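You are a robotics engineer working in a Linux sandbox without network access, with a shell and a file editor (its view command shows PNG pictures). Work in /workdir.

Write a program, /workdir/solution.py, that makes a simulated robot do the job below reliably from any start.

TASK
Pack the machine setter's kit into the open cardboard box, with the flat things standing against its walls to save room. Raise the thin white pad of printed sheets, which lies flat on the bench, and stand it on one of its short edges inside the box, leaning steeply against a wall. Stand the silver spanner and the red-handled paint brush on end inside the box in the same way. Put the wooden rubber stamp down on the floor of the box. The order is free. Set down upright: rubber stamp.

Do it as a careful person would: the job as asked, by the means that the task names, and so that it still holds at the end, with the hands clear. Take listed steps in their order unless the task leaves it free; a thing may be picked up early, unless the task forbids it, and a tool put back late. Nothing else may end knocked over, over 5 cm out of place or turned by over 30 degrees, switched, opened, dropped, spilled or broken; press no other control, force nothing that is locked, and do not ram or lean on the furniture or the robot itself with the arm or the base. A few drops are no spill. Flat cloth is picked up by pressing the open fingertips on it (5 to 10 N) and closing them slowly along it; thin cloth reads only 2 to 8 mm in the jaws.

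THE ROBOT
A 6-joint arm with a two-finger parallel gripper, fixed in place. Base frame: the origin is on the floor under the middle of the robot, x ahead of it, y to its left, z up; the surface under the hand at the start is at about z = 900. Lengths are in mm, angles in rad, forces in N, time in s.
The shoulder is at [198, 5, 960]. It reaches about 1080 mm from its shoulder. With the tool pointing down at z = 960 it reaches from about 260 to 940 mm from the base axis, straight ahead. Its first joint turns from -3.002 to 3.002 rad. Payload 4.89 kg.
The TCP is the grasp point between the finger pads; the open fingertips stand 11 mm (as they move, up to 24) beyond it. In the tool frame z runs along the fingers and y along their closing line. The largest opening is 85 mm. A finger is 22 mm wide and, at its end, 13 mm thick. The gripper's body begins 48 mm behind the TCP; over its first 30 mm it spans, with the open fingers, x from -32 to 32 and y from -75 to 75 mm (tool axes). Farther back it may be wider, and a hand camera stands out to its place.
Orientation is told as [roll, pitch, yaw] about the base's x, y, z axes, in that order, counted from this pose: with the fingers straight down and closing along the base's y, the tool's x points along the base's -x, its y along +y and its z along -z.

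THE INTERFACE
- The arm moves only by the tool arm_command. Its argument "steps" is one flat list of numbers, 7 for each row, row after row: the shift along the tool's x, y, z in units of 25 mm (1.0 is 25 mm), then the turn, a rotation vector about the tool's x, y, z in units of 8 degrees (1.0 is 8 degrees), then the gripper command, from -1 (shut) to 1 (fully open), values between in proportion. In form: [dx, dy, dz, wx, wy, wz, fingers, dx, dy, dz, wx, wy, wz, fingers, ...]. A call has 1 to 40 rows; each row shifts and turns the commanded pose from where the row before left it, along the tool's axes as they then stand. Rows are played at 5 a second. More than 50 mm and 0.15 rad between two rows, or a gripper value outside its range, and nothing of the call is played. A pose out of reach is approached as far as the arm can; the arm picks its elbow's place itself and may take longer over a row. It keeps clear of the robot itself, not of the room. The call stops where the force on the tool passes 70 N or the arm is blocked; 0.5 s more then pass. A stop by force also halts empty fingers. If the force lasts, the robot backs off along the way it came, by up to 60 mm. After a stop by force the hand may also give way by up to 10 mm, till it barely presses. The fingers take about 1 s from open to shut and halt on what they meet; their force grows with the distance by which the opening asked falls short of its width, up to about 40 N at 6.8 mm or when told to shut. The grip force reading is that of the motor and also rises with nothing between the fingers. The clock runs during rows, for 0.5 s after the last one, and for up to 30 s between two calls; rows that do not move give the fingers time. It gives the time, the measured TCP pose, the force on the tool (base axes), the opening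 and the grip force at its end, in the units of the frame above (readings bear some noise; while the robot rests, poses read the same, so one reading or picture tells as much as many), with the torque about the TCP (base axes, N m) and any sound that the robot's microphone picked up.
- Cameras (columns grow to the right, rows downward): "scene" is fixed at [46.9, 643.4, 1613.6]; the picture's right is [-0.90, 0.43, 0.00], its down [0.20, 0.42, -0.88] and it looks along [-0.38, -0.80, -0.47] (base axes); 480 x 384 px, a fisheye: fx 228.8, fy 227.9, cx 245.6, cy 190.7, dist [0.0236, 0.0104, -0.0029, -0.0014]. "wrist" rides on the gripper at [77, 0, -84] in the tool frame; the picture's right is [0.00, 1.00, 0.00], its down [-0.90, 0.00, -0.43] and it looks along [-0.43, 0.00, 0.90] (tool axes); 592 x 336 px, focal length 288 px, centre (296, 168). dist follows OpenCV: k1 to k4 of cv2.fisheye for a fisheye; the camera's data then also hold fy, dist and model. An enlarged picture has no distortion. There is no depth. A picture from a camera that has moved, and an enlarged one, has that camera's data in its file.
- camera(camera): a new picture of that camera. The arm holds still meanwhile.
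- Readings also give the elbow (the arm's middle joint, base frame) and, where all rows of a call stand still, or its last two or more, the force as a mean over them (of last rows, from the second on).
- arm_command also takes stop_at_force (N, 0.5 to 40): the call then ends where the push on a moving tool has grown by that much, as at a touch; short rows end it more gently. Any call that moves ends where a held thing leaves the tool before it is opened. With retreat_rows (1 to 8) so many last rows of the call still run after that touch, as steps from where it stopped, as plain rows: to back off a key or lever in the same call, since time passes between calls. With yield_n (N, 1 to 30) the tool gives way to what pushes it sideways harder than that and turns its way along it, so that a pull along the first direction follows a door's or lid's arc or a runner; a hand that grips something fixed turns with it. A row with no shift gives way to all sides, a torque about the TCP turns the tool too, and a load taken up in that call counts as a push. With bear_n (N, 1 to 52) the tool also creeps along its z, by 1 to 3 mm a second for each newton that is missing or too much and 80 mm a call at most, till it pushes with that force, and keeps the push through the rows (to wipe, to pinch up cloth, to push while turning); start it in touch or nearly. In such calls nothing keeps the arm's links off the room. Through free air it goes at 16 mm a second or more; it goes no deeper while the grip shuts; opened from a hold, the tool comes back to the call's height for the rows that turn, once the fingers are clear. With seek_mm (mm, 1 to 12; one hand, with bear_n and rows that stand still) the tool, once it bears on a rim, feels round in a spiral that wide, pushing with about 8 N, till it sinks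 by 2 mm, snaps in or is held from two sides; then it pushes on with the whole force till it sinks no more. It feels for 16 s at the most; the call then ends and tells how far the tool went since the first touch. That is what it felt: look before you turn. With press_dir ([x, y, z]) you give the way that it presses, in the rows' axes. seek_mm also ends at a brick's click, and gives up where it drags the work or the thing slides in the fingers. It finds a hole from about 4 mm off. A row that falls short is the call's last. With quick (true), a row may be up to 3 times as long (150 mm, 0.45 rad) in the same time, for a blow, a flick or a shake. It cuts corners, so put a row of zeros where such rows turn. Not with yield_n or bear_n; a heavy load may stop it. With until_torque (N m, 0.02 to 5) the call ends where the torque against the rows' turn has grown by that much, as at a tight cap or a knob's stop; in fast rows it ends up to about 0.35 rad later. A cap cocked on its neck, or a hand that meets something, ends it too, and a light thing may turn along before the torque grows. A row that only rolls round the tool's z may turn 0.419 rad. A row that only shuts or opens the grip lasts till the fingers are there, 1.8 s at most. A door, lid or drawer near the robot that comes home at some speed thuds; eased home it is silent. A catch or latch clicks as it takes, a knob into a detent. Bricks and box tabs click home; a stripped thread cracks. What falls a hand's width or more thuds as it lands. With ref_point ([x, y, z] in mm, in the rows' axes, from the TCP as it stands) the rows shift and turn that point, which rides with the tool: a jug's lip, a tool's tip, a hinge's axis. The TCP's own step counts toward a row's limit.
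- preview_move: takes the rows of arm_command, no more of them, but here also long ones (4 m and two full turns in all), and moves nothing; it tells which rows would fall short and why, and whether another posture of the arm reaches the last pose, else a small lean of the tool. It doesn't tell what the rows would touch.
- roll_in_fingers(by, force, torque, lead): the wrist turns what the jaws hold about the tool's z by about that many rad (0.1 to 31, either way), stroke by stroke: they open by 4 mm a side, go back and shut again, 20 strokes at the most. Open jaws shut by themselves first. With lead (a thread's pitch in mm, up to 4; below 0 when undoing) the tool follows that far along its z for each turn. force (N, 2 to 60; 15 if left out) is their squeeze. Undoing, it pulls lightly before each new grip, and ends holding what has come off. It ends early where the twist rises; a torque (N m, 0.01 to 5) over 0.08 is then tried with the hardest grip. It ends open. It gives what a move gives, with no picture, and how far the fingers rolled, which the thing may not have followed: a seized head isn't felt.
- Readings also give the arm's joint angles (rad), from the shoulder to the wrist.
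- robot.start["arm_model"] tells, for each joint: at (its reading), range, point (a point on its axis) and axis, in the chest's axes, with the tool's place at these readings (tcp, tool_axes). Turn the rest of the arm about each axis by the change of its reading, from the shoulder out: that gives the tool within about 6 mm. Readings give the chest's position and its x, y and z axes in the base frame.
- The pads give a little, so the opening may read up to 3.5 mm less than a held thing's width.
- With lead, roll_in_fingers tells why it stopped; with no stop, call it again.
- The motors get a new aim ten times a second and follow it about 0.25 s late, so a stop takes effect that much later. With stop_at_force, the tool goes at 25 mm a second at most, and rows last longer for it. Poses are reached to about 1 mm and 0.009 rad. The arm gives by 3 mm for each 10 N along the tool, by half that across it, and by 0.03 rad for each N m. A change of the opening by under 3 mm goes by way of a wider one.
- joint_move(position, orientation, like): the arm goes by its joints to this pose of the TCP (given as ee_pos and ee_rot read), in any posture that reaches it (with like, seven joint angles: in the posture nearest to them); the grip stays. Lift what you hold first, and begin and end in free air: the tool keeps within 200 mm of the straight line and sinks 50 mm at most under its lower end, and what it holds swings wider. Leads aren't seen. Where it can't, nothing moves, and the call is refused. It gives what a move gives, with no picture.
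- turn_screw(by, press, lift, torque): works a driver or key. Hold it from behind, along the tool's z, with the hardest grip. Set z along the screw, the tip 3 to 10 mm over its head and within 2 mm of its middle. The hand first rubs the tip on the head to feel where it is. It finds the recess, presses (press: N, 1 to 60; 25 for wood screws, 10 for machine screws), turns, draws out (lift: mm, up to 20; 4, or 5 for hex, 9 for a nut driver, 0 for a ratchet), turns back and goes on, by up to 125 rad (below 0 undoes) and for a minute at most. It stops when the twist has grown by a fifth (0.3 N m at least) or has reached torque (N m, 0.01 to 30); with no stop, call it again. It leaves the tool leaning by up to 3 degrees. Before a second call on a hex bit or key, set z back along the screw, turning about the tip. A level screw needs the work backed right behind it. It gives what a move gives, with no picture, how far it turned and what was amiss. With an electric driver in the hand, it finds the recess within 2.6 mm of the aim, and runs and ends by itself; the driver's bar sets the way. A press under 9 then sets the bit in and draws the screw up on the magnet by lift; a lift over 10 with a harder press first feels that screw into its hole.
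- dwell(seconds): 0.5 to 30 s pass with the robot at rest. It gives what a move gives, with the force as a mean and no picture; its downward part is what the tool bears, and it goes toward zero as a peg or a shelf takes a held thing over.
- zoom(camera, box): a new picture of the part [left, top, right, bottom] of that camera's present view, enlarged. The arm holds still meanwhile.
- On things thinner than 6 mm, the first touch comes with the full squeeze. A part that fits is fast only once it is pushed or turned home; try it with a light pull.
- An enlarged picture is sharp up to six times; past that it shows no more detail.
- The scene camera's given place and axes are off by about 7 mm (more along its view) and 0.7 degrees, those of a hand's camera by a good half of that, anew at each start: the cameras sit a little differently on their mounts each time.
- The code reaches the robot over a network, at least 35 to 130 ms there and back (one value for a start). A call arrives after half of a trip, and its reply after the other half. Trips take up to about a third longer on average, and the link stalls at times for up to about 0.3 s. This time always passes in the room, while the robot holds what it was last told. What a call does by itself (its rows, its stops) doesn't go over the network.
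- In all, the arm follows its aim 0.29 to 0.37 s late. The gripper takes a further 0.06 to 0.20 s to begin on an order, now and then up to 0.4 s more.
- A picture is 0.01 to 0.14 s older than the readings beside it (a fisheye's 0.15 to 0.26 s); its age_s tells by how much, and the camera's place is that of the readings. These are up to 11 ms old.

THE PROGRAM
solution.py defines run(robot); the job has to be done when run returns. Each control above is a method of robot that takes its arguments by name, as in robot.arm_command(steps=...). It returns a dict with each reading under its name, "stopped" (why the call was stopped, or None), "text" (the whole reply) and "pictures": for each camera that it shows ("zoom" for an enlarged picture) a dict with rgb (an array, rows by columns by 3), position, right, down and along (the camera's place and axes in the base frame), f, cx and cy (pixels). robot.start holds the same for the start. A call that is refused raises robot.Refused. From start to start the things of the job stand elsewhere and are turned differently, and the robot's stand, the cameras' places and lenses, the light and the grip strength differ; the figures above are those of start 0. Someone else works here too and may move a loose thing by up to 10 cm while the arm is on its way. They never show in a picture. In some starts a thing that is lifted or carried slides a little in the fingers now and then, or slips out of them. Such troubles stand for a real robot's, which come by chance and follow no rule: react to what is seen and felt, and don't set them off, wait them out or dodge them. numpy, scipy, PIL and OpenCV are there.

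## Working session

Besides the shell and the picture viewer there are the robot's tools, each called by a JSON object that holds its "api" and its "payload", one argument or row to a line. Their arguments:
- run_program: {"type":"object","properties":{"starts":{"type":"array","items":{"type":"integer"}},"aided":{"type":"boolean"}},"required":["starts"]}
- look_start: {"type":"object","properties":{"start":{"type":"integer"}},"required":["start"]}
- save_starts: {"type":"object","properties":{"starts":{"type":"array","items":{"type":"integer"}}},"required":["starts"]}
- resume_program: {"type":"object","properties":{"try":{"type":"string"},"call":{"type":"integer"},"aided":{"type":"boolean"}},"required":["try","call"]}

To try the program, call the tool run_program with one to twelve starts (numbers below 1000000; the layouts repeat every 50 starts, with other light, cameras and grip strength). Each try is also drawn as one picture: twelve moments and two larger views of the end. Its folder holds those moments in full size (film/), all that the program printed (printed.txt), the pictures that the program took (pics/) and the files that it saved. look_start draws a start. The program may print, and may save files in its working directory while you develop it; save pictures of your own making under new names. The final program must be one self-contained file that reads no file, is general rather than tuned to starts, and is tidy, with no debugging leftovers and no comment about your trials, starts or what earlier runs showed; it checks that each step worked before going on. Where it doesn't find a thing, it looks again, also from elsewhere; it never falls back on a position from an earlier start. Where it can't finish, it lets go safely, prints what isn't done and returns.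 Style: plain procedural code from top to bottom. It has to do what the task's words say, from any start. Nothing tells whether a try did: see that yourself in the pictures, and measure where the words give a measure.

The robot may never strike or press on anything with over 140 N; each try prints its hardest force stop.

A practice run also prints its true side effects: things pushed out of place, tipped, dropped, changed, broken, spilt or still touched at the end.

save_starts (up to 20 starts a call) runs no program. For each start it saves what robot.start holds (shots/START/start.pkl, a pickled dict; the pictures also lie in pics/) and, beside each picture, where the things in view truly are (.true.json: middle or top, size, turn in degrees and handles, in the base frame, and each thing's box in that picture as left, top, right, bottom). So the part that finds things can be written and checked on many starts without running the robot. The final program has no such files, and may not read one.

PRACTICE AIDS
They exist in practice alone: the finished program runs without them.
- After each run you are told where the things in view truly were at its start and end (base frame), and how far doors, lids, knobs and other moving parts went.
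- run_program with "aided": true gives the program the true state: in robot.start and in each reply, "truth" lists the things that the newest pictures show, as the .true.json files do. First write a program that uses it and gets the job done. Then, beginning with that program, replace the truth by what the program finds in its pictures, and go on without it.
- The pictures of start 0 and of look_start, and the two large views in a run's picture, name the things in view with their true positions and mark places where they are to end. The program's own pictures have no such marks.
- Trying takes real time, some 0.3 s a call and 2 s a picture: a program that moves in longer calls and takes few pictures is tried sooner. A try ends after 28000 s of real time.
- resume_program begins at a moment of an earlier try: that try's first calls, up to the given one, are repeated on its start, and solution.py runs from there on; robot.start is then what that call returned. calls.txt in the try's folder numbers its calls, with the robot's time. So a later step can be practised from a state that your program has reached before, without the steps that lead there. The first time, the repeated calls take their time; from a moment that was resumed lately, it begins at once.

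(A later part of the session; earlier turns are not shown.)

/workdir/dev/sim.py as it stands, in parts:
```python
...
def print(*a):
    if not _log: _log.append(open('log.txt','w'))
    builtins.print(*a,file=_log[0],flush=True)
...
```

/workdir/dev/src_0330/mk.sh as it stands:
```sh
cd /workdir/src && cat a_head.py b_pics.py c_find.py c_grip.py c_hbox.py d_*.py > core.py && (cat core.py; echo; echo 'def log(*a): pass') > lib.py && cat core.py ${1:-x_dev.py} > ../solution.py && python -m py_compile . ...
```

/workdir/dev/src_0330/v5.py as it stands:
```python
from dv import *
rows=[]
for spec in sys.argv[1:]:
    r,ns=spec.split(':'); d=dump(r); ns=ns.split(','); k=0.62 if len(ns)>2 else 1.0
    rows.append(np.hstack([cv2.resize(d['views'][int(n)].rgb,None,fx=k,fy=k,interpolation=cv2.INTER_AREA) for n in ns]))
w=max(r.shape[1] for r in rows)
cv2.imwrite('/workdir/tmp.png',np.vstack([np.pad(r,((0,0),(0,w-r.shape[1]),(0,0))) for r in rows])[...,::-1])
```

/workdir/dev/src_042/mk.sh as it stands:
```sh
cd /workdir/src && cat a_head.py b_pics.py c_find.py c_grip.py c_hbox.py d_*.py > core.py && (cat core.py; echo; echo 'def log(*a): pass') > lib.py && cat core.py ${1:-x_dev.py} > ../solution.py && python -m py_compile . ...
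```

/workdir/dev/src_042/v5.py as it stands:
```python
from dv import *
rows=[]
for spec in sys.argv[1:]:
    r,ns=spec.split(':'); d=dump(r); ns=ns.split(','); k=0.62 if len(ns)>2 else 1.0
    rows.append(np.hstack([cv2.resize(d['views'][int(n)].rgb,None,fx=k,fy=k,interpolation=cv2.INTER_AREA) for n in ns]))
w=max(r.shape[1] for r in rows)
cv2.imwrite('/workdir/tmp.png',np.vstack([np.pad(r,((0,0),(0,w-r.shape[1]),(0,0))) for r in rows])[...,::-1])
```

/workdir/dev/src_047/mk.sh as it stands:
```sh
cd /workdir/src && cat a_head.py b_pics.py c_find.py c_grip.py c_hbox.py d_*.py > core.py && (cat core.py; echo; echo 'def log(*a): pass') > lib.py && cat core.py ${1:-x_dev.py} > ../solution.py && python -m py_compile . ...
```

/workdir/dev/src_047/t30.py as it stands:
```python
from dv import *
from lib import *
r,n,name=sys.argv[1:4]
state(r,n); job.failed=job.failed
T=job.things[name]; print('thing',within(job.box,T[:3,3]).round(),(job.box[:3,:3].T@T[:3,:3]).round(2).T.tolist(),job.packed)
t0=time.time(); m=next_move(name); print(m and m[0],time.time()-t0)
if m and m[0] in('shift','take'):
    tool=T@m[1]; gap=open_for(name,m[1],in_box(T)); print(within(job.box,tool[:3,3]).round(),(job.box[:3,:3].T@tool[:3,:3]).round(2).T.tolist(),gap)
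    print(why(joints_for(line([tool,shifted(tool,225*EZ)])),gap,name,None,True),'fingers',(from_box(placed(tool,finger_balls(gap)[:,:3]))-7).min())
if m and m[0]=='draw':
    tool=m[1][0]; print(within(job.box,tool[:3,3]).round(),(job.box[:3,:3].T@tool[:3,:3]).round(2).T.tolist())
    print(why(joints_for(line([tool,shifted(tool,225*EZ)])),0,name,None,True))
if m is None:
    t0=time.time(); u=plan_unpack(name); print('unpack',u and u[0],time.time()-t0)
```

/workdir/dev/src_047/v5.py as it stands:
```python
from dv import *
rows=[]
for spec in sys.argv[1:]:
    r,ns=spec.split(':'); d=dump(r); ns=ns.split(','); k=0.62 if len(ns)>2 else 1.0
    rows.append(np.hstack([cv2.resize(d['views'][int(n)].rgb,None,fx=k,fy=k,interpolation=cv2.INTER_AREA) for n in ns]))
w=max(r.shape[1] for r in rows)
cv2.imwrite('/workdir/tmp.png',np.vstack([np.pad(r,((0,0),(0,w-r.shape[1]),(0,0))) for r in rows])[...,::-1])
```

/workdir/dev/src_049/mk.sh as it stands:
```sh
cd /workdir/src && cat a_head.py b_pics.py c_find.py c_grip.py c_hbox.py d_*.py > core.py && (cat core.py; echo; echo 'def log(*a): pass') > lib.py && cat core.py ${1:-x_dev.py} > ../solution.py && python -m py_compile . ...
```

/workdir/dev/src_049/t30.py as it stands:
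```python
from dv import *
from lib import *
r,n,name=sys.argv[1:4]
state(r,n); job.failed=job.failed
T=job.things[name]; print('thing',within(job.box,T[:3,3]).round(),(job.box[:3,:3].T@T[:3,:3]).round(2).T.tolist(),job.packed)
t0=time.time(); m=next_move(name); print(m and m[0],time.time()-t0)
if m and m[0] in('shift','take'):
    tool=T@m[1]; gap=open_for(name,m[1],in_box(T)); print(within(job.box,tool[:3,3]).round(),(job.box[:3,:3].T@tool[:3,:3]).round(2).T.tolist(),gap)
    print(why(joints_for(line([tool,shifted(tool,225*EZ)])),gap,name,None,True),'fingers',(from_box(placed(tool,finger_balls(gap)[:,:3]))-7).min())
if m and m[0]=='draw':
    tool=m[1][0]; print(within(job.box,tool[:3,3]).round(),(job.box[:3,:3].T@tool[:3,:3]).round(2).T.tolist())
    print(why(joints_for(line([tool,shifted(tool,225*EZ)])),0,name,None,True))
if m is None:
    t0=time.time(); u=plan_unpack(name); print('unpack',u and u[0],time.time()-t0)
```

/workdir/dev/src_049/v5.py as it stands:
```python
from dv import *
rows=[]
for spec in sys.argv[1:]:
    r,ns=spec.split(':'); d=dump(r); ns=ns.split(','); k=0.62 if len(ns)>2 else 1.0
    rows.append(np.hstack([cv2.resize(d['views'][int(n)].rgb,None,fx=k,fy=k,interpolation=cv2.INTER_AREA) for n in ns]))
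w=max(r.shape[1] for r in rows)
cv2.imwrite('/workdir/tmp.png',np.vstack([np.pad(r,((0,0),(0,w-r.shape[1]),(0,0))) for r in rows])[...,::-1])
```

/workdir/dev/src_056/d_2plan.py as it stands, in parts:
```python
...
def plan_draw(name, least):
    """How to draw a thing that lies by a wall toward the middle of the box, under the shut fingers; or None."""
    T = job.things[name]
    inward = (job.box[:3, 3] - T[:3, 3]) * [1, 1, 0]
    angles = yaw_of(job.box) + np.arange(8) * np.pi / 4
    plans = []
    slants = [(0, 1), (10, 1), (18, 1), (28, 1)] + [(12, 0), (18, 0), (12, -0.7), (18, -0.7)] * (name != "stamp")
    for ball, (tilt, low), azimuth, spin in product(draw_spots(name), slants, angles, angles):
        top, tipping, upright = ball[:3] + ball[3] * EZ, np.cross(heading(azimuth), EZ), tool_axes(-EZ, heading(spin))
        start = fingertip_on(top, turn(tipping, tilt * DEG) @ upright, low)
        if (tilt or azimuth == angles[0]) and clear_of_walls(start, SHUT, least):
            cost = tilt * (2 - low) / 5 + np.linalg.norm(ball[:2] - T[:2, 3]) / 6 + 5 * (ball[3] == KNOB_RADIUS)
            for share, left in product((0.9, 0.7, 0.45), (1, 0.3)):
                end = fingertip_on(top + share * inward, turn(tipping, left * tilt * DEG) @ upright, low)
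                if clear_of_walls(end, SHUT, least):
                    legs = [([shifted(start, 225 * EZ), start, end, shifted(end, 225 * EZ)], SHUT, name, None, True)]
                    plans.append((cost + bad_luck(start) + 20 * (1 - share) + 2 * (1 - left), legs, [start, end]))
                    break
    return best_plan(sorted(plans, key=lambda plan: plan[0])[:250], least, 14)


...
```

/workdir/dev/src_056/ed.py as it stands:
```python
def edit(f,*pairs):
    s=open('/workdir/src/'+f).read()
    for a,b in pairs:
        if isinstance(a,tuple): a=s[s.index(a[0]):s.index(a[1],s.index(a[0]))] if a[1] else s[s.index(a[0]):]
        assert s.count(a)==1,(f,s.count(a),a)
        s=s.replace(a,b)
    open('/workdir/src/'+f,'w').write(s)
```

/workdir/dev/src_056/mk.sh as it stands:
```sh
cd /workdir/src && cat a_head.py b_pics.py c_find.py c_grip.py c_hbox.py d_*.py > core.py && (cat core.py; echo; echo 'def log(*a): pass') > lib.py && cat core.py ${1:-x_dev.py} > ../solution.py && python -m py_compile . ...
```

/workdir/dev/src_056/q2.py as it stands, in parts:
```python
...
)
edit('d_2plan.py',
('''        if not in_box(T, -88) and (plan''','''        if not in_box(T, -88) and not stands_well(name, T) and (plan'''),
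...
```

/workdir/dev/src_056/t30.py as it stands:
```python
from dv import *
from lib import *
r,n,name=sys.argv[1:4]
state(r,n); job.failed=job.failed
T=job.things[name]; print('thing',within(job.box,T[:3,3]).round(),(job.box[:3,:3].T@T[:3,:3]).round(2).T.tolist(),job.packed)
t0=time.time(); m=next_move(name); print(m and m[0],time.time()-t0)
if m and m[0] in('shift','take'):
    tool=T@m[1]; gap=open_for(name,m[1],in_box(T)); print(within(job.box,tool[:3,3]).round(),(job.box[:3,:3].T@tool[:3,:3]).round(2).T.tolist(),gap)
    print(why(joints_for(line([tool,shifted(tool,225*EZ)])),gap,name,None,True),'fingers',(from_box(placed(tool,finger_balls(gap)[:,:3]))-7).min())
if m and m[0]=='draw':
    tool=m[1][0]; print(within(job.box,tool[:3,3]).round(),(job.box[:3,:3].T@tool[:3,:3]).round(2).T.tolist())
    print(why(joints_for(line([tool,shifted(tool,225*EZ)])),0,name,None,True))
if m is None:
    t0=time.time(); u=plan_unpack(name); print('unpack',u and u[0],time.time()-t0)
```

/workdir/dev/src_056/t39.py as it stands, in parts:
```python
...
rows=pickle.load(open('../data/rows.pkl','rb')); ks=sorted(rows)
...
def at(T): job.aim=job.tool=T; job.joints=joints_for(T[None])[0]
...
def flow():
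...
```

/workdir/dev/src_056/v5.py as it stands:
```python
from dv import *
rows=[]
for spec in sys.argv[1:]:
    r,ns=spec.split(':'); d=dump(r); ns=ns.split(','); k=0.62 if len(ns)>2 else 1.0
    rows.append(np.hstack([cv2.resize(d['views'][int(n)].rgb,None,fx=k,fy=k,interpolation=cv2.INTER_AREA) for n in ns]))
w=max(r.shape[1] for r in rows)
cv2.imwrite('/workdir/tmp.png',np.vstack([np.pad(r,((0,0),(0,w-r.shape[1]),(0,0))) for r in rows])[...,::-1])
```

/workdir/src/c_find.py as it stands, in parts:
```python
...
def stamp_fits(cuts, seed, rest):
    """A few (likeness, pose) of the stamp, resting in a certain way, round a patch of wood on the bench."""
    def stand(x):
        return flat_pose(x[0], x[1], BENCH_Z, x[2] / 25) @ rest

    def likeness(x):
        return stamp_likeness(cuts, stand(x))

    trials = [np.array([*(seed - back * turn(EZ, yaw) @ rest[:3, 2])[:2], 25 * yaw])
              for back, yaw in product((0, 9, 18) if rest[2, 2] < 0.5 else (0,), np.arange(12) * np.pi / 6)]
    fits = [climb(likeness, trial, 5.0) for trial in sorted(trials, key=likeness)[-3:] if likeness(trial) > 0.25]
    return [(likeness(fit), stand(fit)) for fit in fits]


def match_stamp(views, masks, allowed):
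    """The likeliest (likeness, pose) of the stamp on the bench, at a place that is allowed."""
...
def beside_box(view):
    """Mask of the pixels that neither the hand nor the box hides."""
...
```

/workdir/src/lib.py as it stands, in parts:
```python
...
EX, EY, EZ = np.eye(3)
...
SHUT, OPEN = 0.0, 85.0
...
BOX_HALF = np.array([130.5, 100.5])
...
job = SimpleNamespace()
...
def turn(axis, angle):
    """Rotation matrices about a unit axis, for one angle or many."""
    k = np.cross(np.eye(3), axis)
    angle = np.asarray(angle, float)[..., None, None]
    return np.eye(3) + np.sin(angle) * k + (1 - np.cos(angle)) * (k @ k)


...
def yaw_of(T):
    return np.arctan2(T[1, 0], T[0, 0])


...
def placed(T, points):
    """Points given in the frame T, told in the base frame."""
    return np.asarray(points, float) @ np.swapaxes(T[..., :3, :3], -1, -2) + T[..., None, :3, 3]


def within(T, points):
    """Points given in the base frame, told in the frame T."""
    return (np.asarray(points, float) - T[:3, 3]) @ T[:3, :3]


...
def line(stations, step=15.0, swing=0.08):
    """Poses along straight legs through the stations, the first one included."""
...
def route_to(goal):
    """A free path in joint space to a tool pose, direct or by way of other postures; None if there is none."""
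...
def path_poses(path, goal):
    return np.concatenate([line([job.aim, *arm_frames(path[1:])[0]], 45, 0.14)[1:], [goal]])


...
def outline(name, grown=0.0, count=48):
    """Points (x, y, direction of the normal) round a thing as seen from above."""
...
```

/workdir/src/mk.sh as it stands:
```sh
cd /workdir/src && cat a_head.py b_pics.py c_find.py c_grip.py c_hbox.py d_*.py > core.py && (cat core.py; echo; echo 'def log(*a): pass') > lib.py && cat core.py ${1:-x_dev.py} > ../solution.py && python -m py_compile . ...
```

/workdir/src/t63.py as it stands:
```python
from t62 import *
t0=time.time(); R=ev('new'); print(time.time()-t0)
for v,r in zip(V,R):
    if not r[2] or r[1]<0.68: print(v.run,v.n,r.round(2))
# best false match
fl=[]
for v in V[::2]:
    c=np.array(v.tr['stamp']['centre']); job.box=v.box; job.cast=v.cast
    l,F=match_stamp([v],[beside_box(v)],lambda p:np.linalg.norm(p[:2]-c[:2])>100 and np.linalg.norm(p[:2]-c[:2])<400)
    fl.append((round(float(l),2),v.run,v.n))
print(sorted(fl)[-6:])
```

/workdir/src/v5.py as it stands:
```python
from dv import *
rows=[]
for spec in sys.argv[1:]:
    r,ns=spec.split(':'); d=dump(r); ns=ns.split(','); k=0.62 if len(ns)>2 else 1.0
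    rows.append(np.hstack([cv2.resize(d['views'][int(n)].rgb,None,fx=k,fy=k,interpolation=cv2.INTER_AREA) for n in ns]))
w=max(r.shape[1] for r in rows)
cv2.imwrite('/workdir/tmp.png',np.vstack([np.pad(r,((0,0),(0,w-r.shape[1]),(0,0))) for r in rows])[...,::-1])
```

```bash
cd /workdir/src; cat > /tmp/e.py <<'EOF'
from ed import edit
edit('c_find.py',
('''    trials = [np.array([*(seed - back * turn(EZ, yaw) @ rest[:3, 2])[:2], 25 * yaw])
              for back, yaw in product((0, 9, 18) if rest[2, 2] < 0.5 else (0,), np.arange(12) * np.pi / 6)]
''','''    backs = (-6, 3, 12, 20) if rest[2, 2] < 0.5 else (0,)
    trials = [max((np.array([*(seed - back * turn(EZ, yaw) @ rest[:3, 2])[:2], 25 * yaw]) for back in backs),
                  key=likeness) for yaw in np.arange(12) * np.pi / 6]
'''))
EOF
PYTHONPATH=. python /tmp/e.py; sh mk.sh >/dev/null; python t63.py; cat > t65.py <<'EOF'
from t62 import *
for v in V:
    if (v.run,v.n) in [('035_start160',18),('034_start150',43)]:
        t=v.tr['stamp']; c=np.array(t['centre']); job.box=v.box; job.cast=v.cast; print(c,t['yaw'])
        o=lib.stamp_fits
        def f(cuts,seed,rest):
            r=o(cuts,seed,rest); print(seed.round(),[(round(l,2),T[:2,3].round(),round(np.degrees(yaw_of(T)))) for l,T in r]); return r
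        lib.stamp_fits=f
        match_stamp([v],[beside_box(v)],lambda p:np.linalg.norm(p[:2]-c[:2])<100); lib.stamp_fits=o
EOF
python t65.py
```

```text
new -1 110 right rest 109 lik pct [0.48 0.86 0.9  0.92] pos [1.7 2.9 4.7] yaw [1.8 3.5 5.3]
new 80 72 right rest 71 lik pct [0.7  0.75 0.79 0.86] pos [1.8 3.  5.8] yaw [0.5 1.3 4.4]
new 100 10 right rest 10 lik pct [0.73 0.73 0.76 0.85] pos [2.3 5.9 6.6] yaw [0.6 2.5 2.7]
98.5248875617981
034_start151 42 [89.    0.73  0.    6.17 63.13]
041_start176 25 [ 0.    0.48  0.   18.8   8.92]
041_start192 12 [0.   0.62 1.   1.87 3.56]
[(0.5, '041_start182', 19), (0.51, '039_start198', 15), (0.52, '034_start152', 24), (0.56, '049_start349', 16), (0.59, '035_start164', 12), (0.79, '054_start346', 0)]
[ 159. -584.  916.] -138.0
[ 171. -589.  930.] [(np.float64(0.38), array([ 168., -586.]), 144), (np.float64(0.38), array([ 168., -586.]), -36)]
[ 171. -589.  930.] [(np.float64(0.73), array([ 161., -586.]), -137), (np.float64(0.48), array([ 164., -587.]), 54), (np.float64(0.48), array([ 164., -588.]), 53)]
[ 171. -589.  930.] [(np.float64(0.49), array([ 167., -586.]), 140), (np.float64(0.52), array([ 168., -588.]), 121), (np.float64(0.62), array([ 162., -581.]), -32)]
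[ 590. -409.  916.] 44.0
[ 582. -402.  930.] [(np.float64(0.44), array([ 584., -406.]), -45), (np.float64(0.44), array([ 584., -407.]), 136), (np.float64(0.44), array([ 584., -407.]), -44)]
[ 582. -402.  930.] [(np.float64(0.76), array([ 589., -409.]), 44), (np.float64(0.5), array([ 586., -408.]), -130), (np.float64(0.5), array([ 585., -408.]), -124)]
[ 582. -402.  930.] [(np.float64(0.58), array([ 586., -413.]), 146), (np.float64(0.58), array([ 584., -406.]), -38), (np.float64(0.57), array([ 584., -406.]), -47)]
```

```bash
cd /workdir/src; grep -E "stamp|touch" ../runs/055_start364/log.txt | cut -c1-190 | sed 's/pic[0-9]* //g' | head -64; cat c_hbox.py
```

```text
  50.1 spot stamp 0.85 [117.7 -645.0 939.0 y30.2] err [-2.1 -1.2] 2.2 tilt 0 pic14
  77.3 move stamp take call32
  82.6 spot stamp 0.90 [122.1 -645.0 939.0 y26.0] err [ 1.8 -3.2] -2.0 tilt 0 pic16
  91.2 held stamp
 108.1 call40 STOP stopped in row 22: the held thing left the tool; the commanded pose is now the measured one [] rows 26 p [318.3, -413.1, 1180.1] w 0.0 held stamp since 16.9
 108.1 call40 SLIP stamp [ 5.5  0.  17.4] -> [-60.6  79.  247.5] w 0.0 tilt 108 since 16.9 z 1180.1
 108.1 setback stamp the stamp slipped out of the fingers call40
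 114.4 MOVED stamp [ 119. -643.  939.] 28.00 -> [ 309. -500.  928.] 62.00 tilt 108 pic17
 123.0 deep stamp 0.61 [309.4 -500.8 928.8 y61.5] err [-0.5 -0.7] -0.5 tilt 108 my 108 dz 1 pic21
 123.0 move stamp draw call51
 148.8 touch 19.33
 169.3 deep stamp 0.61 [309.2 -500.5 928.8 y60.4] err [-0.3 -0.4] -1.6 tilt 108 my 108 dz 1 pic26
 169.3 move stamp draw call66
 198.0 touch 1.09
 221.1 deep stamp 0.61 [309.2 -500.0 928.8 y62.3] err [-0.3 -1.5] 0.3 tilt 108 my 108 dz 1 pic31
 221.1 move stamp draw call82
 249.1 touch 19.02
 269.5 deep stamp 0.63 [308.7 -499.0 928.8 y62.6] err [ 0.3 -0.6] 0.6 tilt 108 my 108 dz 1 pic36
 269.5 move stamp draw call97
 301.8 touch 1.22
 325.4 deep stamp 0.63 [308.3 -500.7 928.8 y61.3] err [-0.  -1.5] 0.3 tilt 108 my 108 dz 1 pic41
 325.4 move stamp draw call113
 354.6 touch 19.44
 375.6 deep stamp 0.58 [307.5 -500.8 928.8 y60.5] err [-0.5 -0.8] -0.5 tilt 108 my 108 dz 1 pic46
 392.1 spot stamp 0.36 [211.2 -735.3 922.0 y42.0] err [-252.3  -30.3] -19.0 tilt 108 pic47
 396.9 spot stamp 0.41 [561.6 -605.7 922.0 y48.9] err [  30.9 -273.9] -12.1 tilt 108 pic48
 400.8 spot stamp 0.34 [653.7 -337.1 922.0 y67.8] err [ 310.6 -224.2] 6.8 tilt 108 pic49
 449.3 spot stamp 0.45 [619.8 -544.1 922.0 y-150.0] err [ 113.1 -294.9] -31.0 tilt 108 pic64
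 457.7 spot stamp 0.43 [582.2 -583.7 922.0 y-142.4] err [  60.2 -281.2] -23.4 tilt 108 pic65
 457.7 move stamp draw call167
 475.7 touch 1.24
 499.3 deep stamp 0.60 [308.8 -501.4 928.8 y62.2] err [ 0.5 -1.7] 0.2 tilt 108 my 108 dz 1 pic70
 514.9 spot stamp 0.00 None
 520.1 spot stamp 0.46 [560.4 -606.5 922.0 y51.7] err [  25.8 -273.3] -10.3 tilt 108 pic72
 523.9 spot stamp 0.38 [651.8 -334.8 922.0 y64.0] err [ 308.6 -226.5] 2.0 tilt 108 pic73
 571.4 spot stamp 0.46 [677.9 -486.0 922.0 y-146.0] err [ 187.4 -320.5] -28.0 tilt 108 pic87
 581.6 spot stamp 0.00 None
 581.6 move stamp draw call220
 600.6 touch 1.19
 623.8 deep stamp 0.60 [309.2 -501.7 928.8 y61.1] err [ 0.  -1.4] 1.1 tilt 108 my 108 dz 1 pic93
 623.8 move stamp draw call236
 653.3 touch 19.32
 676.1 deep stamp 0.63 [308.6 -501.6 928.8 y58.7] err [-0.3 -0.8] -1.3 tilt 108 my 108 dz 1 pic98
 676.1 move stamp draw call251
 711.8 touch 0.49
 728.8 MOVED stamp [ 308. -501.  928.] 60.00 -> [ 307. -497.  928.] 57.00 tilt 108 pic99
 737.8 deep stamp 0.63 [308.6 -498.9 928.8 y58.4] err [-0.7 -2.4] 1.4 tilt 108 my 108 dz 1 pic103
 737.8 move stamp draw call267
 767.8 touch 1.17
 790.9 deep stamp 0.67 [307.3 -495.5 928.8 y54.3] err [-0.2 -0.6] -0.7 tilt 108 my 108 dz 1 pic108
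 790.9 move stamp draw call283
 821.4 touch -0.54
 835.2 MOVED stamp [ 307. -495.  928.] 55.00 -> [ 304. -495.  928.] 55.00 tilt 108 pic109
 844.1 deep stamp 0.65 [303.8 -495.5 928.8 y56.8] err [-0.5 -0.1] 1.8 tilt 108 my 108 dz 1 pic113
 844.1 move stamp draw call299
 874.8 touch 1.14
 889.0 MOVED stamp [ 304. -495.  928.] 55.00 -> [ 302. -490.  928.] 52.00 tilt 108 pic114
 898.1 deep stamp 0.73 [303.4 -490.9 928.8 y51.9] err [ 0.1 -1.6] -0.1 tilt 108 my 108 dz 1 pic118
 898.1 move stamp draw call315
 927.5 touch 1.24
 940.1 MOVED stamp [ 302. -490.  928.] 52.00 -> [ 303. -485.  928.] 51.00 tilt 108 pic119
 948.9 deep stamp 0.74 [304.1 -486.4 928.8 y50.1] err [-0.4 -1.7] -0.9 tilt 108 my 108 dz 1 pic123
 948.9 move stamp draw call331
 978.2 touch 1.32


def in_box(T, margin=0.0):
    return np.all(np.abs(within(job.box, T[:3, 3])[:2]) < BOX_HALF + margin)


def boxed_things():
    return {name for name, T in job.things.items() if in_box(T)}


def resting_in_box(balls, numbers):
    """Poses in which a body rests within the box's walls, for rows of x, y, yaw, pitch, roll and lift."""
    x, y, yaw, pitch, roll, lift = numbers.T
    axes = turn(EZ, yaw) @ turn(EY, pitch) @ turn(EX, roll)
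    points = balls[:, :3] @ np.swapaxes(axes, 1, 2)
    low, high = (points - balls[:, 3:]).min(1), (points + balls[:, 3:]).max(1)
    slack = BOX_HALF + np.maximum(high[:, 2:] - low[:, 2:] - 190, 0) / 2 + 3
    place = np.clip(np.column_stack([x, y]), -slack - low[:, :2], slack - high[:, :2])
    return job.box @ pose(np.column_stack([place, FLOOR_Z - BENCH_Z - low[:, 2] + np.maximum(lift, 0)]), axes)


def into_box(view, but):
    """Mask of the pixels that show the inside of the box, without its creases and all known things but one."""
    corners = block(*np.outer(BOX_HALF + 1, (-1, 1)), (FLOOR_Z - BENCH_Z, RIM_Z - BENCH_Z))
    mask = np.zeros_like(view.free)
    blot(mask, view, placed(job.box, corners), 1)
    spots = np.int32(pixels(view, placed(job.box, corners)))
    for a, b in zip(*np.nonzero((corners[:, None] != corners).sum(2) == 1)):
        cv2.line(mask, spots[a], spots[b], 0, 9)
    for name in boxed_things() - job.lost - {but}:
        balls = moved_balls(job.things[name], thing_balls(name))
        radii = (balls[:, 3] + 7) * view.lens[0, 0] / within(view.pose, balls[:, :3])[:, 2]
        for spot, radius in zip(pixels(view, balls[:, :3]), radii):
            cv2.circle(mask, np.int32(spot), int(radius), 0, -1)
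    return mask * view.free


def unpropped(balls, poses):
    """A cost for standing steeply without leaning on a wall, unless a thing stands plumb."""
    points = placed(np.linalg.inv(job.box) @ poses, balls[:, :3])
    upper = points[..., 2] > points[..., 2].mean(1, keepdims=True)
    free = np.where(upper, (BOX_HALF - np.abs(points[..., :2])).min(-1) - balls[:, 3], 50).min(1)
    slack = np.minimum(free - 3, 300 * np.abs(poses[:, 2, 2]) + 5)
    return 0.005 * np.clip(slack, 0, 25) * ramp(poses[:, 2, 3] - FLOOR_Z, 52, 65)


def box_looks(face, rest):
    """A thing's close looks, and how its colour differs from the cardboard."""
    name = face.split()[0]
    if name == "stamp":
        wood = thing_balls(name)[[*range(11), 10, 10, 10], :3] @ rest.T
        cues = [("warm", 0.4 / len(wood), [point * [1, 1, 0]], point[2]) for point in wood]
    elif name == "brush":
        cues = [("red", 0.15, block(range(-95, 6, 10), [0], [0]), 0)]
    else:
        xs, ys = (range(-66, 67, 6), [0]) if name == "spanner" else (range(-60, 61, 20), range(-40, 41, 20))
        body = block(xs, ys, [0])
        cues = [("pale", 0.4, body, 2), ("pale", -0.3, outline(name, 8), 2)]
    return np.vstack([close_looks(face, rest), probe_rows(cues)])


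def match_in_box(face, views, rest):
    """The likeliest (likeness, pose) of a thing anywhere in the box: many guesses, bred on ever sharper maps."""
    name = face.split()[0]
    maps = [close_maps(view, into_box(view, name), True) for view in views]
    looks, balls = box_looks(face, rest), thing_balls(name)
    at_ends = np.abs(balls[:, 0]) > 0.7 * balls[-1, 0]
    balls = moved_balls(pose([0, 0, 0], rest), balls) if name == "stamp" else balls[at_ends]

    def likeness(probes, hazy, poses):
        total = -unpropped(balls, poses)
        for view, layers in zip(views, hazy):
            ray = np.einsum("ni,nij->nj", view.pose[:3, 3] - poses[:, :3, 3], poses[:, :3, :3])
            broadside = np.interp(np.abs(unit(ray[:, 1:])[:, 1]), [0, 0.6], [0.3, 1])
            total = total + close_likeness(probes, view, layers, poses) * broadside / len(views)
        return total

    free = np.array([1, 1, 1] + [name != "stamp"] * 3)
    steps = np.array([1, 1, 0.015, 0.015, 0.04, 0.6])
    count = 10000 if name == "stamp" else 100000
    guesses = job.dice.uniform(-1, 1, (count, 6)) * [*BOX_HALF, np.pi, np.pi / 2, np.pi / 2, 0] * free
    guesses[:, 3:5] *= job.dice.uniform(size=(len(guesses), 2)) < [0.7, 0.4]
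    guesses[::12, 3] = np.sign(guesses[::12, 3]) * np.pi / 2
    rounds = ((5, 8, 1500), (4, 6, 800), (3, 4, 400), (2, 1, 200), (1.5, 1, 100), (1, 1, 40), (0.6, 1, 10))
    for haze, every, kept in rounds:
        hazy = [blur(layers, haze) for layers in maps]
        probes = looks[::every] if every == 1 else looks[(looks[:, 4] > 0) | (looks[:, 3] < 4)][::every]
        scores = np.concatenate([likeness(probes, hazy, resting_in_box(balls, part))
                                 for part in np.array_split(guesses, len(guesses) // 1000 + 1)])
        best = guesses[np.argsort(-scores)]
        best = best[np.sort(np.unique(np.round(best / (2 * haze * steps)), axis=0, return_index=True)[1])[:kept]]
        brood = [best + job.dice.normal(0, haze * steps, best.shape) * free for _ in range(6000 // kept)]
        guesses = np.vstack([best] + brood)
    return scores.max(), resting_in_box(balls, best[:1])[0] @ pose([0, 0, 0], rest)


def likeliest_in_box(name, views):
    rests = [rest[:3, :3] for rest in STAMP_RESTS] if name == "stamp" else [np.eye(3)]
    kinds = product(faces(name) if name == "spanner" else [name], rests)
    return likeliest(match_in_box(face, views, rest) for face, rest in kinds)
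```

```bash
cd /workdir/src; grep -E "move|MOVED stamp" ../runs/055_start364/log.txt | cut -c1-110 | tail -18 | head -12; python t30.py 055_start364 51 stamp; python t30.py 055_start364 66 stamp; python v5.py 055_start364:18,19,21
```

```text
1041.6 MOVED stamp [ 306. -489.  928.] 51.00 -> [ 305. -486.  928.] 48.00 tilt 108 pic129
1050.8 move stamp draw call363
1092.0 MOVED stamp [ 305. -486.  928.] 48.00 -> [ 300. -488.  928.] 36.00 tilt 108 pic134
1100.8 move stamp draw call379
1153.6 move stamp draw call395
1202.1 MOVED stamp [ 300. -488.  928.] 33.00 -> [ 286. -444.  922.] -74.00 tilt 89 pic144
1210.9 move stamp shift call411
1265.1 move stamp shift call423
1271.4 MOVED stamp [ 286. -444.  922.] -74.00 -> [ 569. -176.  916.] -148.00 tilt 89 pic149
1302.4 move stamp take call435
1307.5 MOVED stamp [ 569. -176.  916.] -148.00 -> [ 568. -178.  939.] -75.00 tilt 0 pic150
1357.4 MOVED stamp [ 333. -378. 1171.] 42.00 -> [ 331. -379.  945.] 42.00 tilt 0 pic152
thing [-93. -77.  29.] [[0.29, 0.11, -0.95], [0.34, -0.94, 0.0], [-0.89, -0.33, -0.31]] set()
draw 0.914010763168335
[-69. -78.  95.] [[-0.06, 0.94, -0.33], [0.94, -0.06, -0.33], [-0.33, -0.33, -0.88]]
box 4 row 0/17 [  0. -63. -44.  13.] at [ 176. -155.  155.] total 4
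thing [-94. -77.  29.] [[0.29, 0.1, -0.95], [0.33, -0.95, 0.0], [-0.9, -0.31, -0.31]] set()
draw 1.0135512351989746
[-72. -60.  93.] [[-0.71, 0.71, -0.0], [0.62, 0.62, -0.47], [-0.33, -0.33, -0.88]]
box 3 row 0/17 [  0. -63. -44.  13.] at [ 202. -139.  161.] total 3
```

View /workdir/tmp.png

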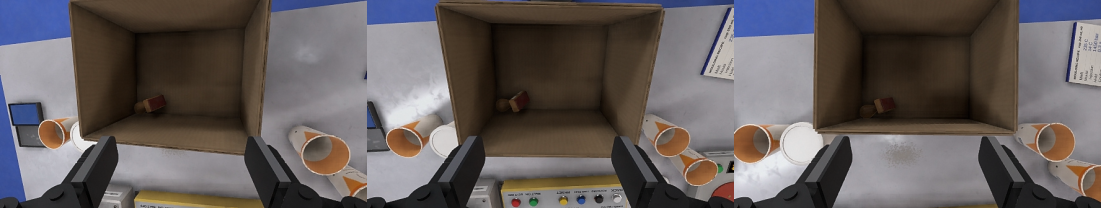

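```bash
cd /workdir/src; cat > /tmp/e.py <<'EOF'
from ed import edit
edit('d_2plan.py',
('''    """How to draw a thing that lies by a wall toward the middle of the box, under the shut fingers; or None."""
    T = job.things[name]
    inward = (job.box[:3, 3] - T[:3, 3]) * [1, 1, 0]
''','''    """How to draw a thing that lies by a wall toward the middle of the box, under the shut fingers; or None.

    A stamp that rests on the narrow end of its base is drawn sideways, which rolls it over.
    """
    T = job.things[name]
    inward = (job.box[:3, 3] - T[:3, 3]) * [1, 1, 0]
    if name == "stamp" and T[2, 2] < -0.1 and abs(inward @ T[:3, 1]) > 25:
        inward = 60 * np.sign(inward @ T[:3, 1]) * T[:3, 1]
'''))
EOF
PYTHONPATH=. python /tmp/e.py; sh mk.sh; python t30.py 055_start364 51 stamp; cat res.sh x_res.py x_res2.py; sed -n 48,54p ../runs/055_start364/calls.txt | cut -c1-150
```

```text
thing [-93. -77.  29.] [[0.29, 0.11, -0.95], [0.34, -0.94, 0.0], [-0.89, -0.33, -0.31]] set()
draw 1.3688454627990723
[-72. -59.  93.] [[-0.71, 0.71, -0.0], [0.62, 0.62, -0.47], [-0.33, -0.33, -0.88]]
box 3 row 2/17 [  0. -63. -44.  13.] at [ 202. -139.  189.] total 3
# res.sh run call [python line]: build a program that goes on from that state
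(cat x_dev.py x_res2.py; echo "RES=('$1',$2); PRE='''$3'''") > /tmp/x.py; sh mk.sh /tmp/x.py

def _run(robot):
    job.__dict__.update(pickle.load(open('/workdir/runs/029_start123/state130.pkl','rb')),robot=robot); note(robot.start)
    def bx(tag):
        r=robot.camera(camera='wrist'); t={NAMES.get(t['name']):t for t in r['truth']}
        r=robot.camera(camera='scene'); t.update({NAMES.get(t['name']):t for t in r['truth']})
        log(tag,*[(k[:2],t[k]['centre'],t[k]['tilt']) for k in ('box','pad','spanner') if k in t],within(job.box,job.tool[:3,3]),job.reply['ft_force'],job.width)
    plan=plan_place('pad',job.grip,10) or plan_place('pad',job.grip,3); bx('start')
    creep(plan.way[1],force=3); bx('w1'); creep(plan.way[2],force=3); bx('w2')
    creep(shifted(plan.way[-1],8*EZ),force=3) or feel_down(22,2.0); bx('floor')
    foot = job.tool[:3, 3] + job.tool[:3, 2] * (FLOOR_Z + 1 - job.tool[2, 3]) / job.tool[2, 2]; foot[2]=FLOOR_Z
    let_go(plan.rest, PAD_GAP); bx('open')
    for T in tip_over(foot, plan.out, plan.side)[1:]:
        go(T,step=5); bx('tip')
    print('\n'.join(DEV.lines).replace('.0,',',').replace('.0]',']'))

def _run(robot):
    job.__dict__.update(pickle.load(open('/workdir/runs/%s/state%d.pkl'%RES,'rb')),robot=robot); note(robot.start)
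    job.__dict__.setdefault('box_shifted',False); job.lost=set(job.lost)
    exec(PRE,globals())
    print(pack_all())
48 121.1 s arm_command
49 121.1 s camera
50 123.0 s arm_command
51 123.0 s camera
52 138.6 s arm_command
53 147.3 s arm_command
54 148.8 s arm_command
```

```bash
cd /workdir/src; sh res.sh 055_start364 51 "ORDER=('stamp',); MOST_MOVES=4"
```

```text
(no output)
```

{"api": "resume_program", "payload": {
  "try": "055_start364",
  "call": 51,
  "aided": true
}}

```text
start 364: the program ran to its end; ended at 309 s after 64 calls; force stops 0; side effects: stamp tipped; picture: runs/057_start364/film.png
truly, at the start (base frame, mm): pad of moulding recipe sheets middle [614.0, -49.0, 903.0], turned 124.0 degrees; open cardboard box middle [325.0, -378.0, 1000.0], turned -139.0 degrees; spanner middle [874.0, 270.0, 904.0], turned 81.0 degrees; paint brush middle [759.0, 76.0, 908.0], turned -57.0 degrees; rubber stamp middle [119.0, -643.0, 939.0], turned 28.0 degrees; carton top [329.0, -378.0, 906.0], turned -139.0 degrees; cup lid middle [264.0, -624.0, 1004.0], turned -130.0 degrees; plastic cup middle [617.0, -306.0, 953.0], turned -150.0 degrees
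truly, at the end (base frame, mm): pad of moulding recipe sheets middle [614.0, -49.0, 903.0], turned 124.0 degrees; open cardboard box middle [325.0, -379.0, 1000.0], turned -139.0 degrees; rubber stamp middle [287.0, -482.0, 922.0], turned -9.0 degrees; carton top [329.0, -380.0, 906.0], turned -139.0 degrees; cup lid middle [264.0, -624.0, 1004.0], turned -130.0 degrees; plastic cup middle [264.0, -624.0, 953.0], turned -130.0 degrees; plastic cup middle [617.0, -306.0, 953.0], turned -150.0 degrees; plastic cup middle [193.0, -688.0, 953.0], turned -110.0 degrees; feed handwheel middle [402.0, -818.0, 1000.0], turned to -0.0 degrees (shut 0.0, open 360.0); red main switch middle [658.0, -665.0, 957.0], turned to 0.0 degrees (shut -90.0, open 0.0); red emergency stop button middle [566.0, -756.0, 968.0], slid to 0.0 (shut 0.0, open 6.0)
truly, parts that move: tester ram slides from 0 (shut) to 58 (open) mm: 0 at the start, 0 to 0 on the way, 0 at the end; green test key slides from 0 (shut) to 3 (open) mm: -0 at the start, -0 to -0 on the way, -0 at the end; blue air valve turns from 0 (shut) to 90 (open) degrees: 0 at the start, 0 to 0 on the way, 0 at the end; feed handwheel turns from 0 (shut) to 360 (open) degrees: -0 at the start, -0 to -0 on the way, -0 at the end; red belt off key slides from 0 (shut) to 3 (open) mm: -0 at the start, -0 to -0 on the way, -0 at the end; green belt on key slides from 0 (shut) to 3 (open) mm: -0 at the start, -0 to -0 on the way, -0 at the end; yellow reset key slides from 0 (shut) to 3 (open) mm: -0 at the start, -0 to -0 on the way, -0 at the end; white back key slides from 0 (shut) to 3 (open) mm: -0 at the start, -0 to -0 on the way, -0 at the end
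{}
0 packed
```

```bash
cd /workdir/src; grep -E "move|MOVED stamp|touch|shut|miss" ../runs/057_start364/log.txt | cut -c1-130
```

```text
 122.8 move stamp draw call0
 139.4 touch 1.19
 157.9 move stamp draw call16
 190.3 touch 1.10
 200.1 MOVED stamp [ 308. -500.  928.] 65.00 -> [ 312. -499.  928.] 61.00 tilt 108 pic5
 208.9 move stamp draw call32
 240.1 touch 1.20
 259.7 move stamp draw call48
 289.1 touch 1.19
 299.9 MOVED stamp [ 312. -499.  928.] 61.00 -> [ 287. -482.  922.] -9.00 tilt 89 pic15
```

```bash
cd /workdir/src; sh mk.sh; cat t39.py; cat > t66.py <<'EOF'
# pad routes over the box on the real layouts
from t39 import *
import t39
prof=[]
def to(T):
    if job.held!='pad': at(T); return ''
    p=route_to(T)
    if p is not None:
        P=path_poses(p,T); m=within(job.box,(P@job.grip)[:,:3,3]); d=within(job.bench,(P@job.grip)[:,:3,3])
        prof.append((m,d,within(job.bench,job.box[:3,3]),np.degrees(yaw_of(job.box)-yaw_of(job.bench)),job.box[:3,:3].T@(P@job.grip)[:,:3,:3]))
    at(T); return '' if p is not None else 'NOROUTE '
t39.to=to
img=np.full((760,1500,3),255,np.uint8); tot=[]
for i,k in enumerate(ks[int(sys.argv[1])::int(sys.argv[2])][:18]):
    job.__dict__.update(pickle.loads(pickle.dumps(rows[k]))); job.packed=set(); job.failed=[]; job.pad_place=None; job.lost=set(); job.fits={}; job.held=None; job.box_shifted=False
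    job.dice=np.random.default_rng(1); job.gap=job.width=OPEN
    n=len(prof); o=flow()
    if len(prof)==n: continue
    m,d,b,yaw,R=prof[-1]; c=np.array([125+250*(i%6),125+250*(i//6)]); sc=0.36
    f=lambda p: np.int32(c+sc*(within(job.bench,placed(job.box,p))[:,[1,0]]-b[[1,0]]))
    cv2.polylines(img,[f(outline('box')*[1,1,0])],True,(0,100,200)); e=int(c[1]-sc*b[0]); cv2.line(img,(c[0]-120,e),(c[0]+120,e),(0,0,0))
    for q,r in zip(m,R):
        if np.abs(q[:2]).max()<330: a=f(np.array([q+52*r[:,1],q-52*r[:,1]])); cv2.line(img,a[0],a[1],(255,0,0) if q[2]>260 else (0,160,0))
    over=(np.abs(m[:,:2])-BOX_HALF).max(1)<40; tot.append(over.sum())
    cv2.putText(img,f'{k} {over.sum()}',c+[-110,115],0,0.45,(0,0,0))
print(np.mean(tot),tot)
cv2.imwrite('/workdir/tmp.png',img)
EOF
time python t66.py 0 3
```

```text
# synthetic layouts: stand and clutter of one start, kit of others
from dv import *
from lib import *
import lib as L
rows=pickle.load(open('../data/rows.pkl','rb')); ks=sorted(rows)
def frame(j): return j['bench']@pose([0,j['bench_ends'][1],0])
def make(seed):
    rng=np.random.default_rng(seed)
    while True:
        a=rows[rng.choice(ks)]; job.__dict__.update(pickle.loads(pickle.dumps(a))); job.packed=set(); job.failed=[]; job.pad_place=None; job.lost=set(); job.fits={}; job.held=None; job.box_shifted=False
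        same=[k for k in ks if abs(yaw_of(rows[k]['bench'])-yaw_of(a['bench']))<0.2]
        big=job.points[cKDTree(job.points).query(job.points,30)[0][:,-1]<12]; job.points=big; job.things={}; map_clutter()
        def pick(name):
            b=rows[rng.choice(same)]; T=frame(a)@np.linalg.inv(frame(b))@(b['box'] if name=='box' else b['things'][name])
            return flat_pose(*(T[:2,3]+rng.uniform(-25,25,2)),T[2,3],yaw_of(T)+rng.uniform(-.1,.1) if name=='box' else rng.uniform(-3.14,3.14))
        for _ in range(20):
            job.box=pick('box')
            if from_box(job.points).min()>12 and not (np.abs(within(job.box,job.points)[:,:2])<BOX_HALF).all(1).any(): break
        else: continue
        for name in ORDER:
            for _ in range(30):
                T=pick(name)
                if bench_room(name,T[None])[0]>22 and on_bench(placed(T,thing_balls(name)[:,:3]),8).all(): job.things[name]=T; break
            else: break
        else: break
    job.dice=np.random.default_rng(1); job.gap=job.width=OPEN
def b(w): return (*within(job.bench,w[:3,3])[:2].round().tolist(),round(np.degrees(wrap(yaw_of(w)-yaw_of(job.bench)))))
def at(T): job.aim=job.tool=T; job.joints=joints_for(T[None])[0]
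def to(T):
    ok=route_to(T) is not None
    if not ok and joints_for(shifted(job.aim,60*EZ)[None]) is not None: at(shifted(job.aim,60*EZ)); ok=route_to(T) is not None
    at(T); return '' if ok else 'NOROUTE '
def flow():
    home=job.aim; out=''
    for name in ORDER:
        o=f'{name[:2]}: '
        for _ in range(5):
            at(home); job.held=None; m=next_move(name); T=job.things[name]
            if m is None:
                if name!='pad' and not job.box_shifted and (w:=plan_box_shift(name)) is not None:
                    by=w[2][:3,3]-w[1][:3,3]; job.things.update({k:shifted(job.things[k],by) for k in boxed_things()}); job.box=shifted(job.box,by); job.box_shifted=True; o+='box '; continue
                o+=f'NONE{b(T)} room={box_has_room(name)} '; break
            k,p=m; o+=k+' '
            if k=='slide': job.gap=job.width=p.gap; o+=to(approach(T,p.press)[0]); job.things[name]=p.way[-1]
            elif k=='shift': job.gap=job.width=open_for(name,p); o+=to(approach(T,p)[0]); job.things[name]=plan_set_down(name,np.linalg.inv(p)).rest
            else:
                job.gap=job.width=PINCH_GAP if k=='pinch' else open_for(name,p)
                o+=to(p.way[0] if k=='pinch' else approach(T,p)[0])
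                if k=='pinch': at(p.lift[-1])
                grip=p.grip if k=='pinch' else np.linalg.inv(p); job.held,job.grip=name,grip; job.gap=0; job.width=6 if k=='pinch' else grip_width(name,p)
                q=plan_place(name,grip,10) or plan_place(name,grip,3)
                if q is None: o+='NOPLACE '
                else: o+=to(q.way[0]); job.things[name]=q.rest; job.packed.add(name)
                break
        else: o+='NOEND '
        out+=o
    return out
if __name__=='__main__':
    for seed in range(int(sys.argv[1]),int(sys.argv[2])):
        t0=time.time(); make(seed); print(seed,round(np.degrees(yaw_of(job.bench))),flow(),round(time.time()-t0),flush=True)
7.230769230769231 [np.int64(7), np.int64(7), np.int64(6), np.int64(8), np.int64(7), np.int64(7), np.int64(7), np.int64(6), np.int64(7), np.int64(5), np.int64(7), np.int64(12), np.int64(8)]
real	6m23.561s
user	6m11.004s
sys	0m6.422s
```

View /workdir/tmp.png

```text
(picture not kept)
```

```bash
cd /workdir/src; cat x_corner.py; grep -E "deep pad|spot pad|setback|move pad" ../runs/055_start359/log.txt | cut -c1-150 | tail -12 | head -6;  grep -E "spot pad|deep pad" ../runs/055_start361/log.txt | cut -c1-120 | sed -n 5,14p
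```

```text
def _run(robot):
    vars(job).update(robot=robot, camera_fix=np.eye(4), calibrated=False, cast=0, gap=OPEN, held=None, things={},
                     packed=set(), lost=set(), failed=[], fits={}, pad_place=None, box_shifted=False,
                     dice=np.random.default_rng(1))
    note(robot.start); job.aim = job.tool
    survey(); log('move','x','y')
    for w,squeeze in ((50,0),(30,0),(50,47)):
        search('pad'); T=job.things['pad']; plans=[]
        for sx,sy,side in product((1,-1),(1,-1),(1,-1)):
            b=unit(np.array([sx,sy,0.])); p=np.array([74*sx,52.5*sy,-3])-b*(w/2-11)
            g=tool_at(p,[0,0,tip_z(w+20)],tool_axes(-EZ,side*np.cross(EZ,b)))
            plans.append((0,[(approach(T,g),w+20,'pad',None,True)],g))
        g=best_plan(plans); job.gap=w+20; way=approach(T,g); travel(way[0]); h=touch_down(way[1],BENCH_Z)
        go(shifted(job.aim,(0.4+tip_z(w)-tip_z(w+20))*EZ)); v=snap(); print('before',v.tr['pad']['centre'],v.tr['pad']['yaw'])
        set_gap(squeeze,4); v=snap(); print(w,'shut',job.width,job.reply['gripper_force'],v.tr['pad']['centre'],v.tr['pad']['yaw'])
        if job.width>10:
            for up in (15,40,60,80):
                play(line([job.aim,shifted(job.aim,up*EZ)],8)[1:]); v=snap(); print(up,job.width,v.tr['pad']['centre'],v.tr['pad']['tilt'])
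                if job.width<5: break
        set_gap(60); rise(100)
 366.8 move pad None call142
 366.8 setback pad the hand has no room to take the pad call142
 391.2 deep pad 1.22 [520.7 368.0 923.2 y154.8] pic45 pic46 pic47 pic48 err [-0.6 -0.3] -0.2 tilt 11 my 14 dz 4 pic48
 391.2 move pad None call153
 391.2 setback pad the hand has no room to take the pad call153
 415.9 deep pad 1.22 [520.4 367.8 923.6 y154.9] pic50 pic51 pic52 pic53 err [-0.4  0. ] -0.1 tilt 11 my 13 dz 5 pic53
 246.9 spot pad 0.88 [542.1 -103.7 903.0 y-44.8] err [-1.6  0.3] 1.2 tilt 0 pic29
 297.1 deep pad 0.26 [433.9 -641.8 990.1 y-143.8] pic31 pic32 pic33 pic34 err [-301.4  -95. ] 167.2 tilt 75 my 90 dz 18 
 309.1 spot pad 0.32 [523.4 -360.1 903.0 y-40.8] err [-30.1  22.3] -89.8 tilt 75 pic35
 313.4 spot pad 0.18 [372.9 -312.4 903.0 y45.6] err [-92.9 167.2] -3.4 tilt 75 pic36
 318.4 spot pad 0.28 [769.0 -582.4 903.0 y-44.5] err [ -36.8 -308.9] -93.5 tilt 75 pic37
 322.4 spot pad 0.26 [418.9 -781.1 903.0 y-49.1] err [-416.4 -175. ] -98.1 tilt 75 pic38
 369.6 spot pad 0.32 [193.2 -965.8 903.0 y-44.9] err [-703.9 -125.9] -93.9 tilt 75 pic53
 380.0 spot pad 0.36 [192.7 -964.7 903.0 y-44.6] err [-703.3 -124.8] -93.6 tilt 75 pic54
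 402.5 deep pad 0.24 [435.4 -642.2 989.3 y59.2] pic56 pic57 pic58 pic59 err [-300.7  -96.4] 10.2 tilt 75 my 90 dz 17 pic
 416.2 spot pad 0.33 [523.6 -360.9 903.0 y-40.4] err [-30.6  21.7] -89.4 tilt 75 pic60
```

```bash
cd /workdir/src; python v5.py 055_start359:45,46,48 055_start361:35,36,37
```

```text
(no output)
```

View /workdir/tmp.png

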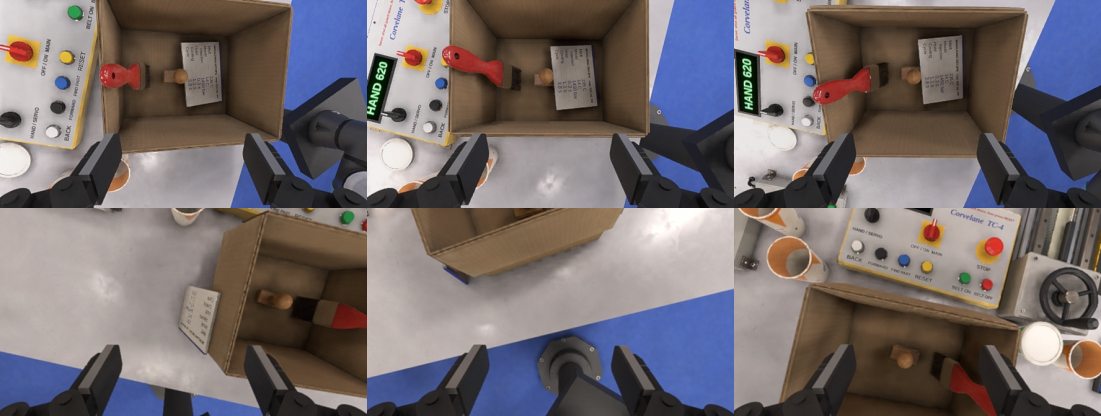

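```bash
cd /workdir/src; sh mk.sh; python -c "import ast;ast.parse(open('../solution.py').read())"
```

```text
(no output)
```

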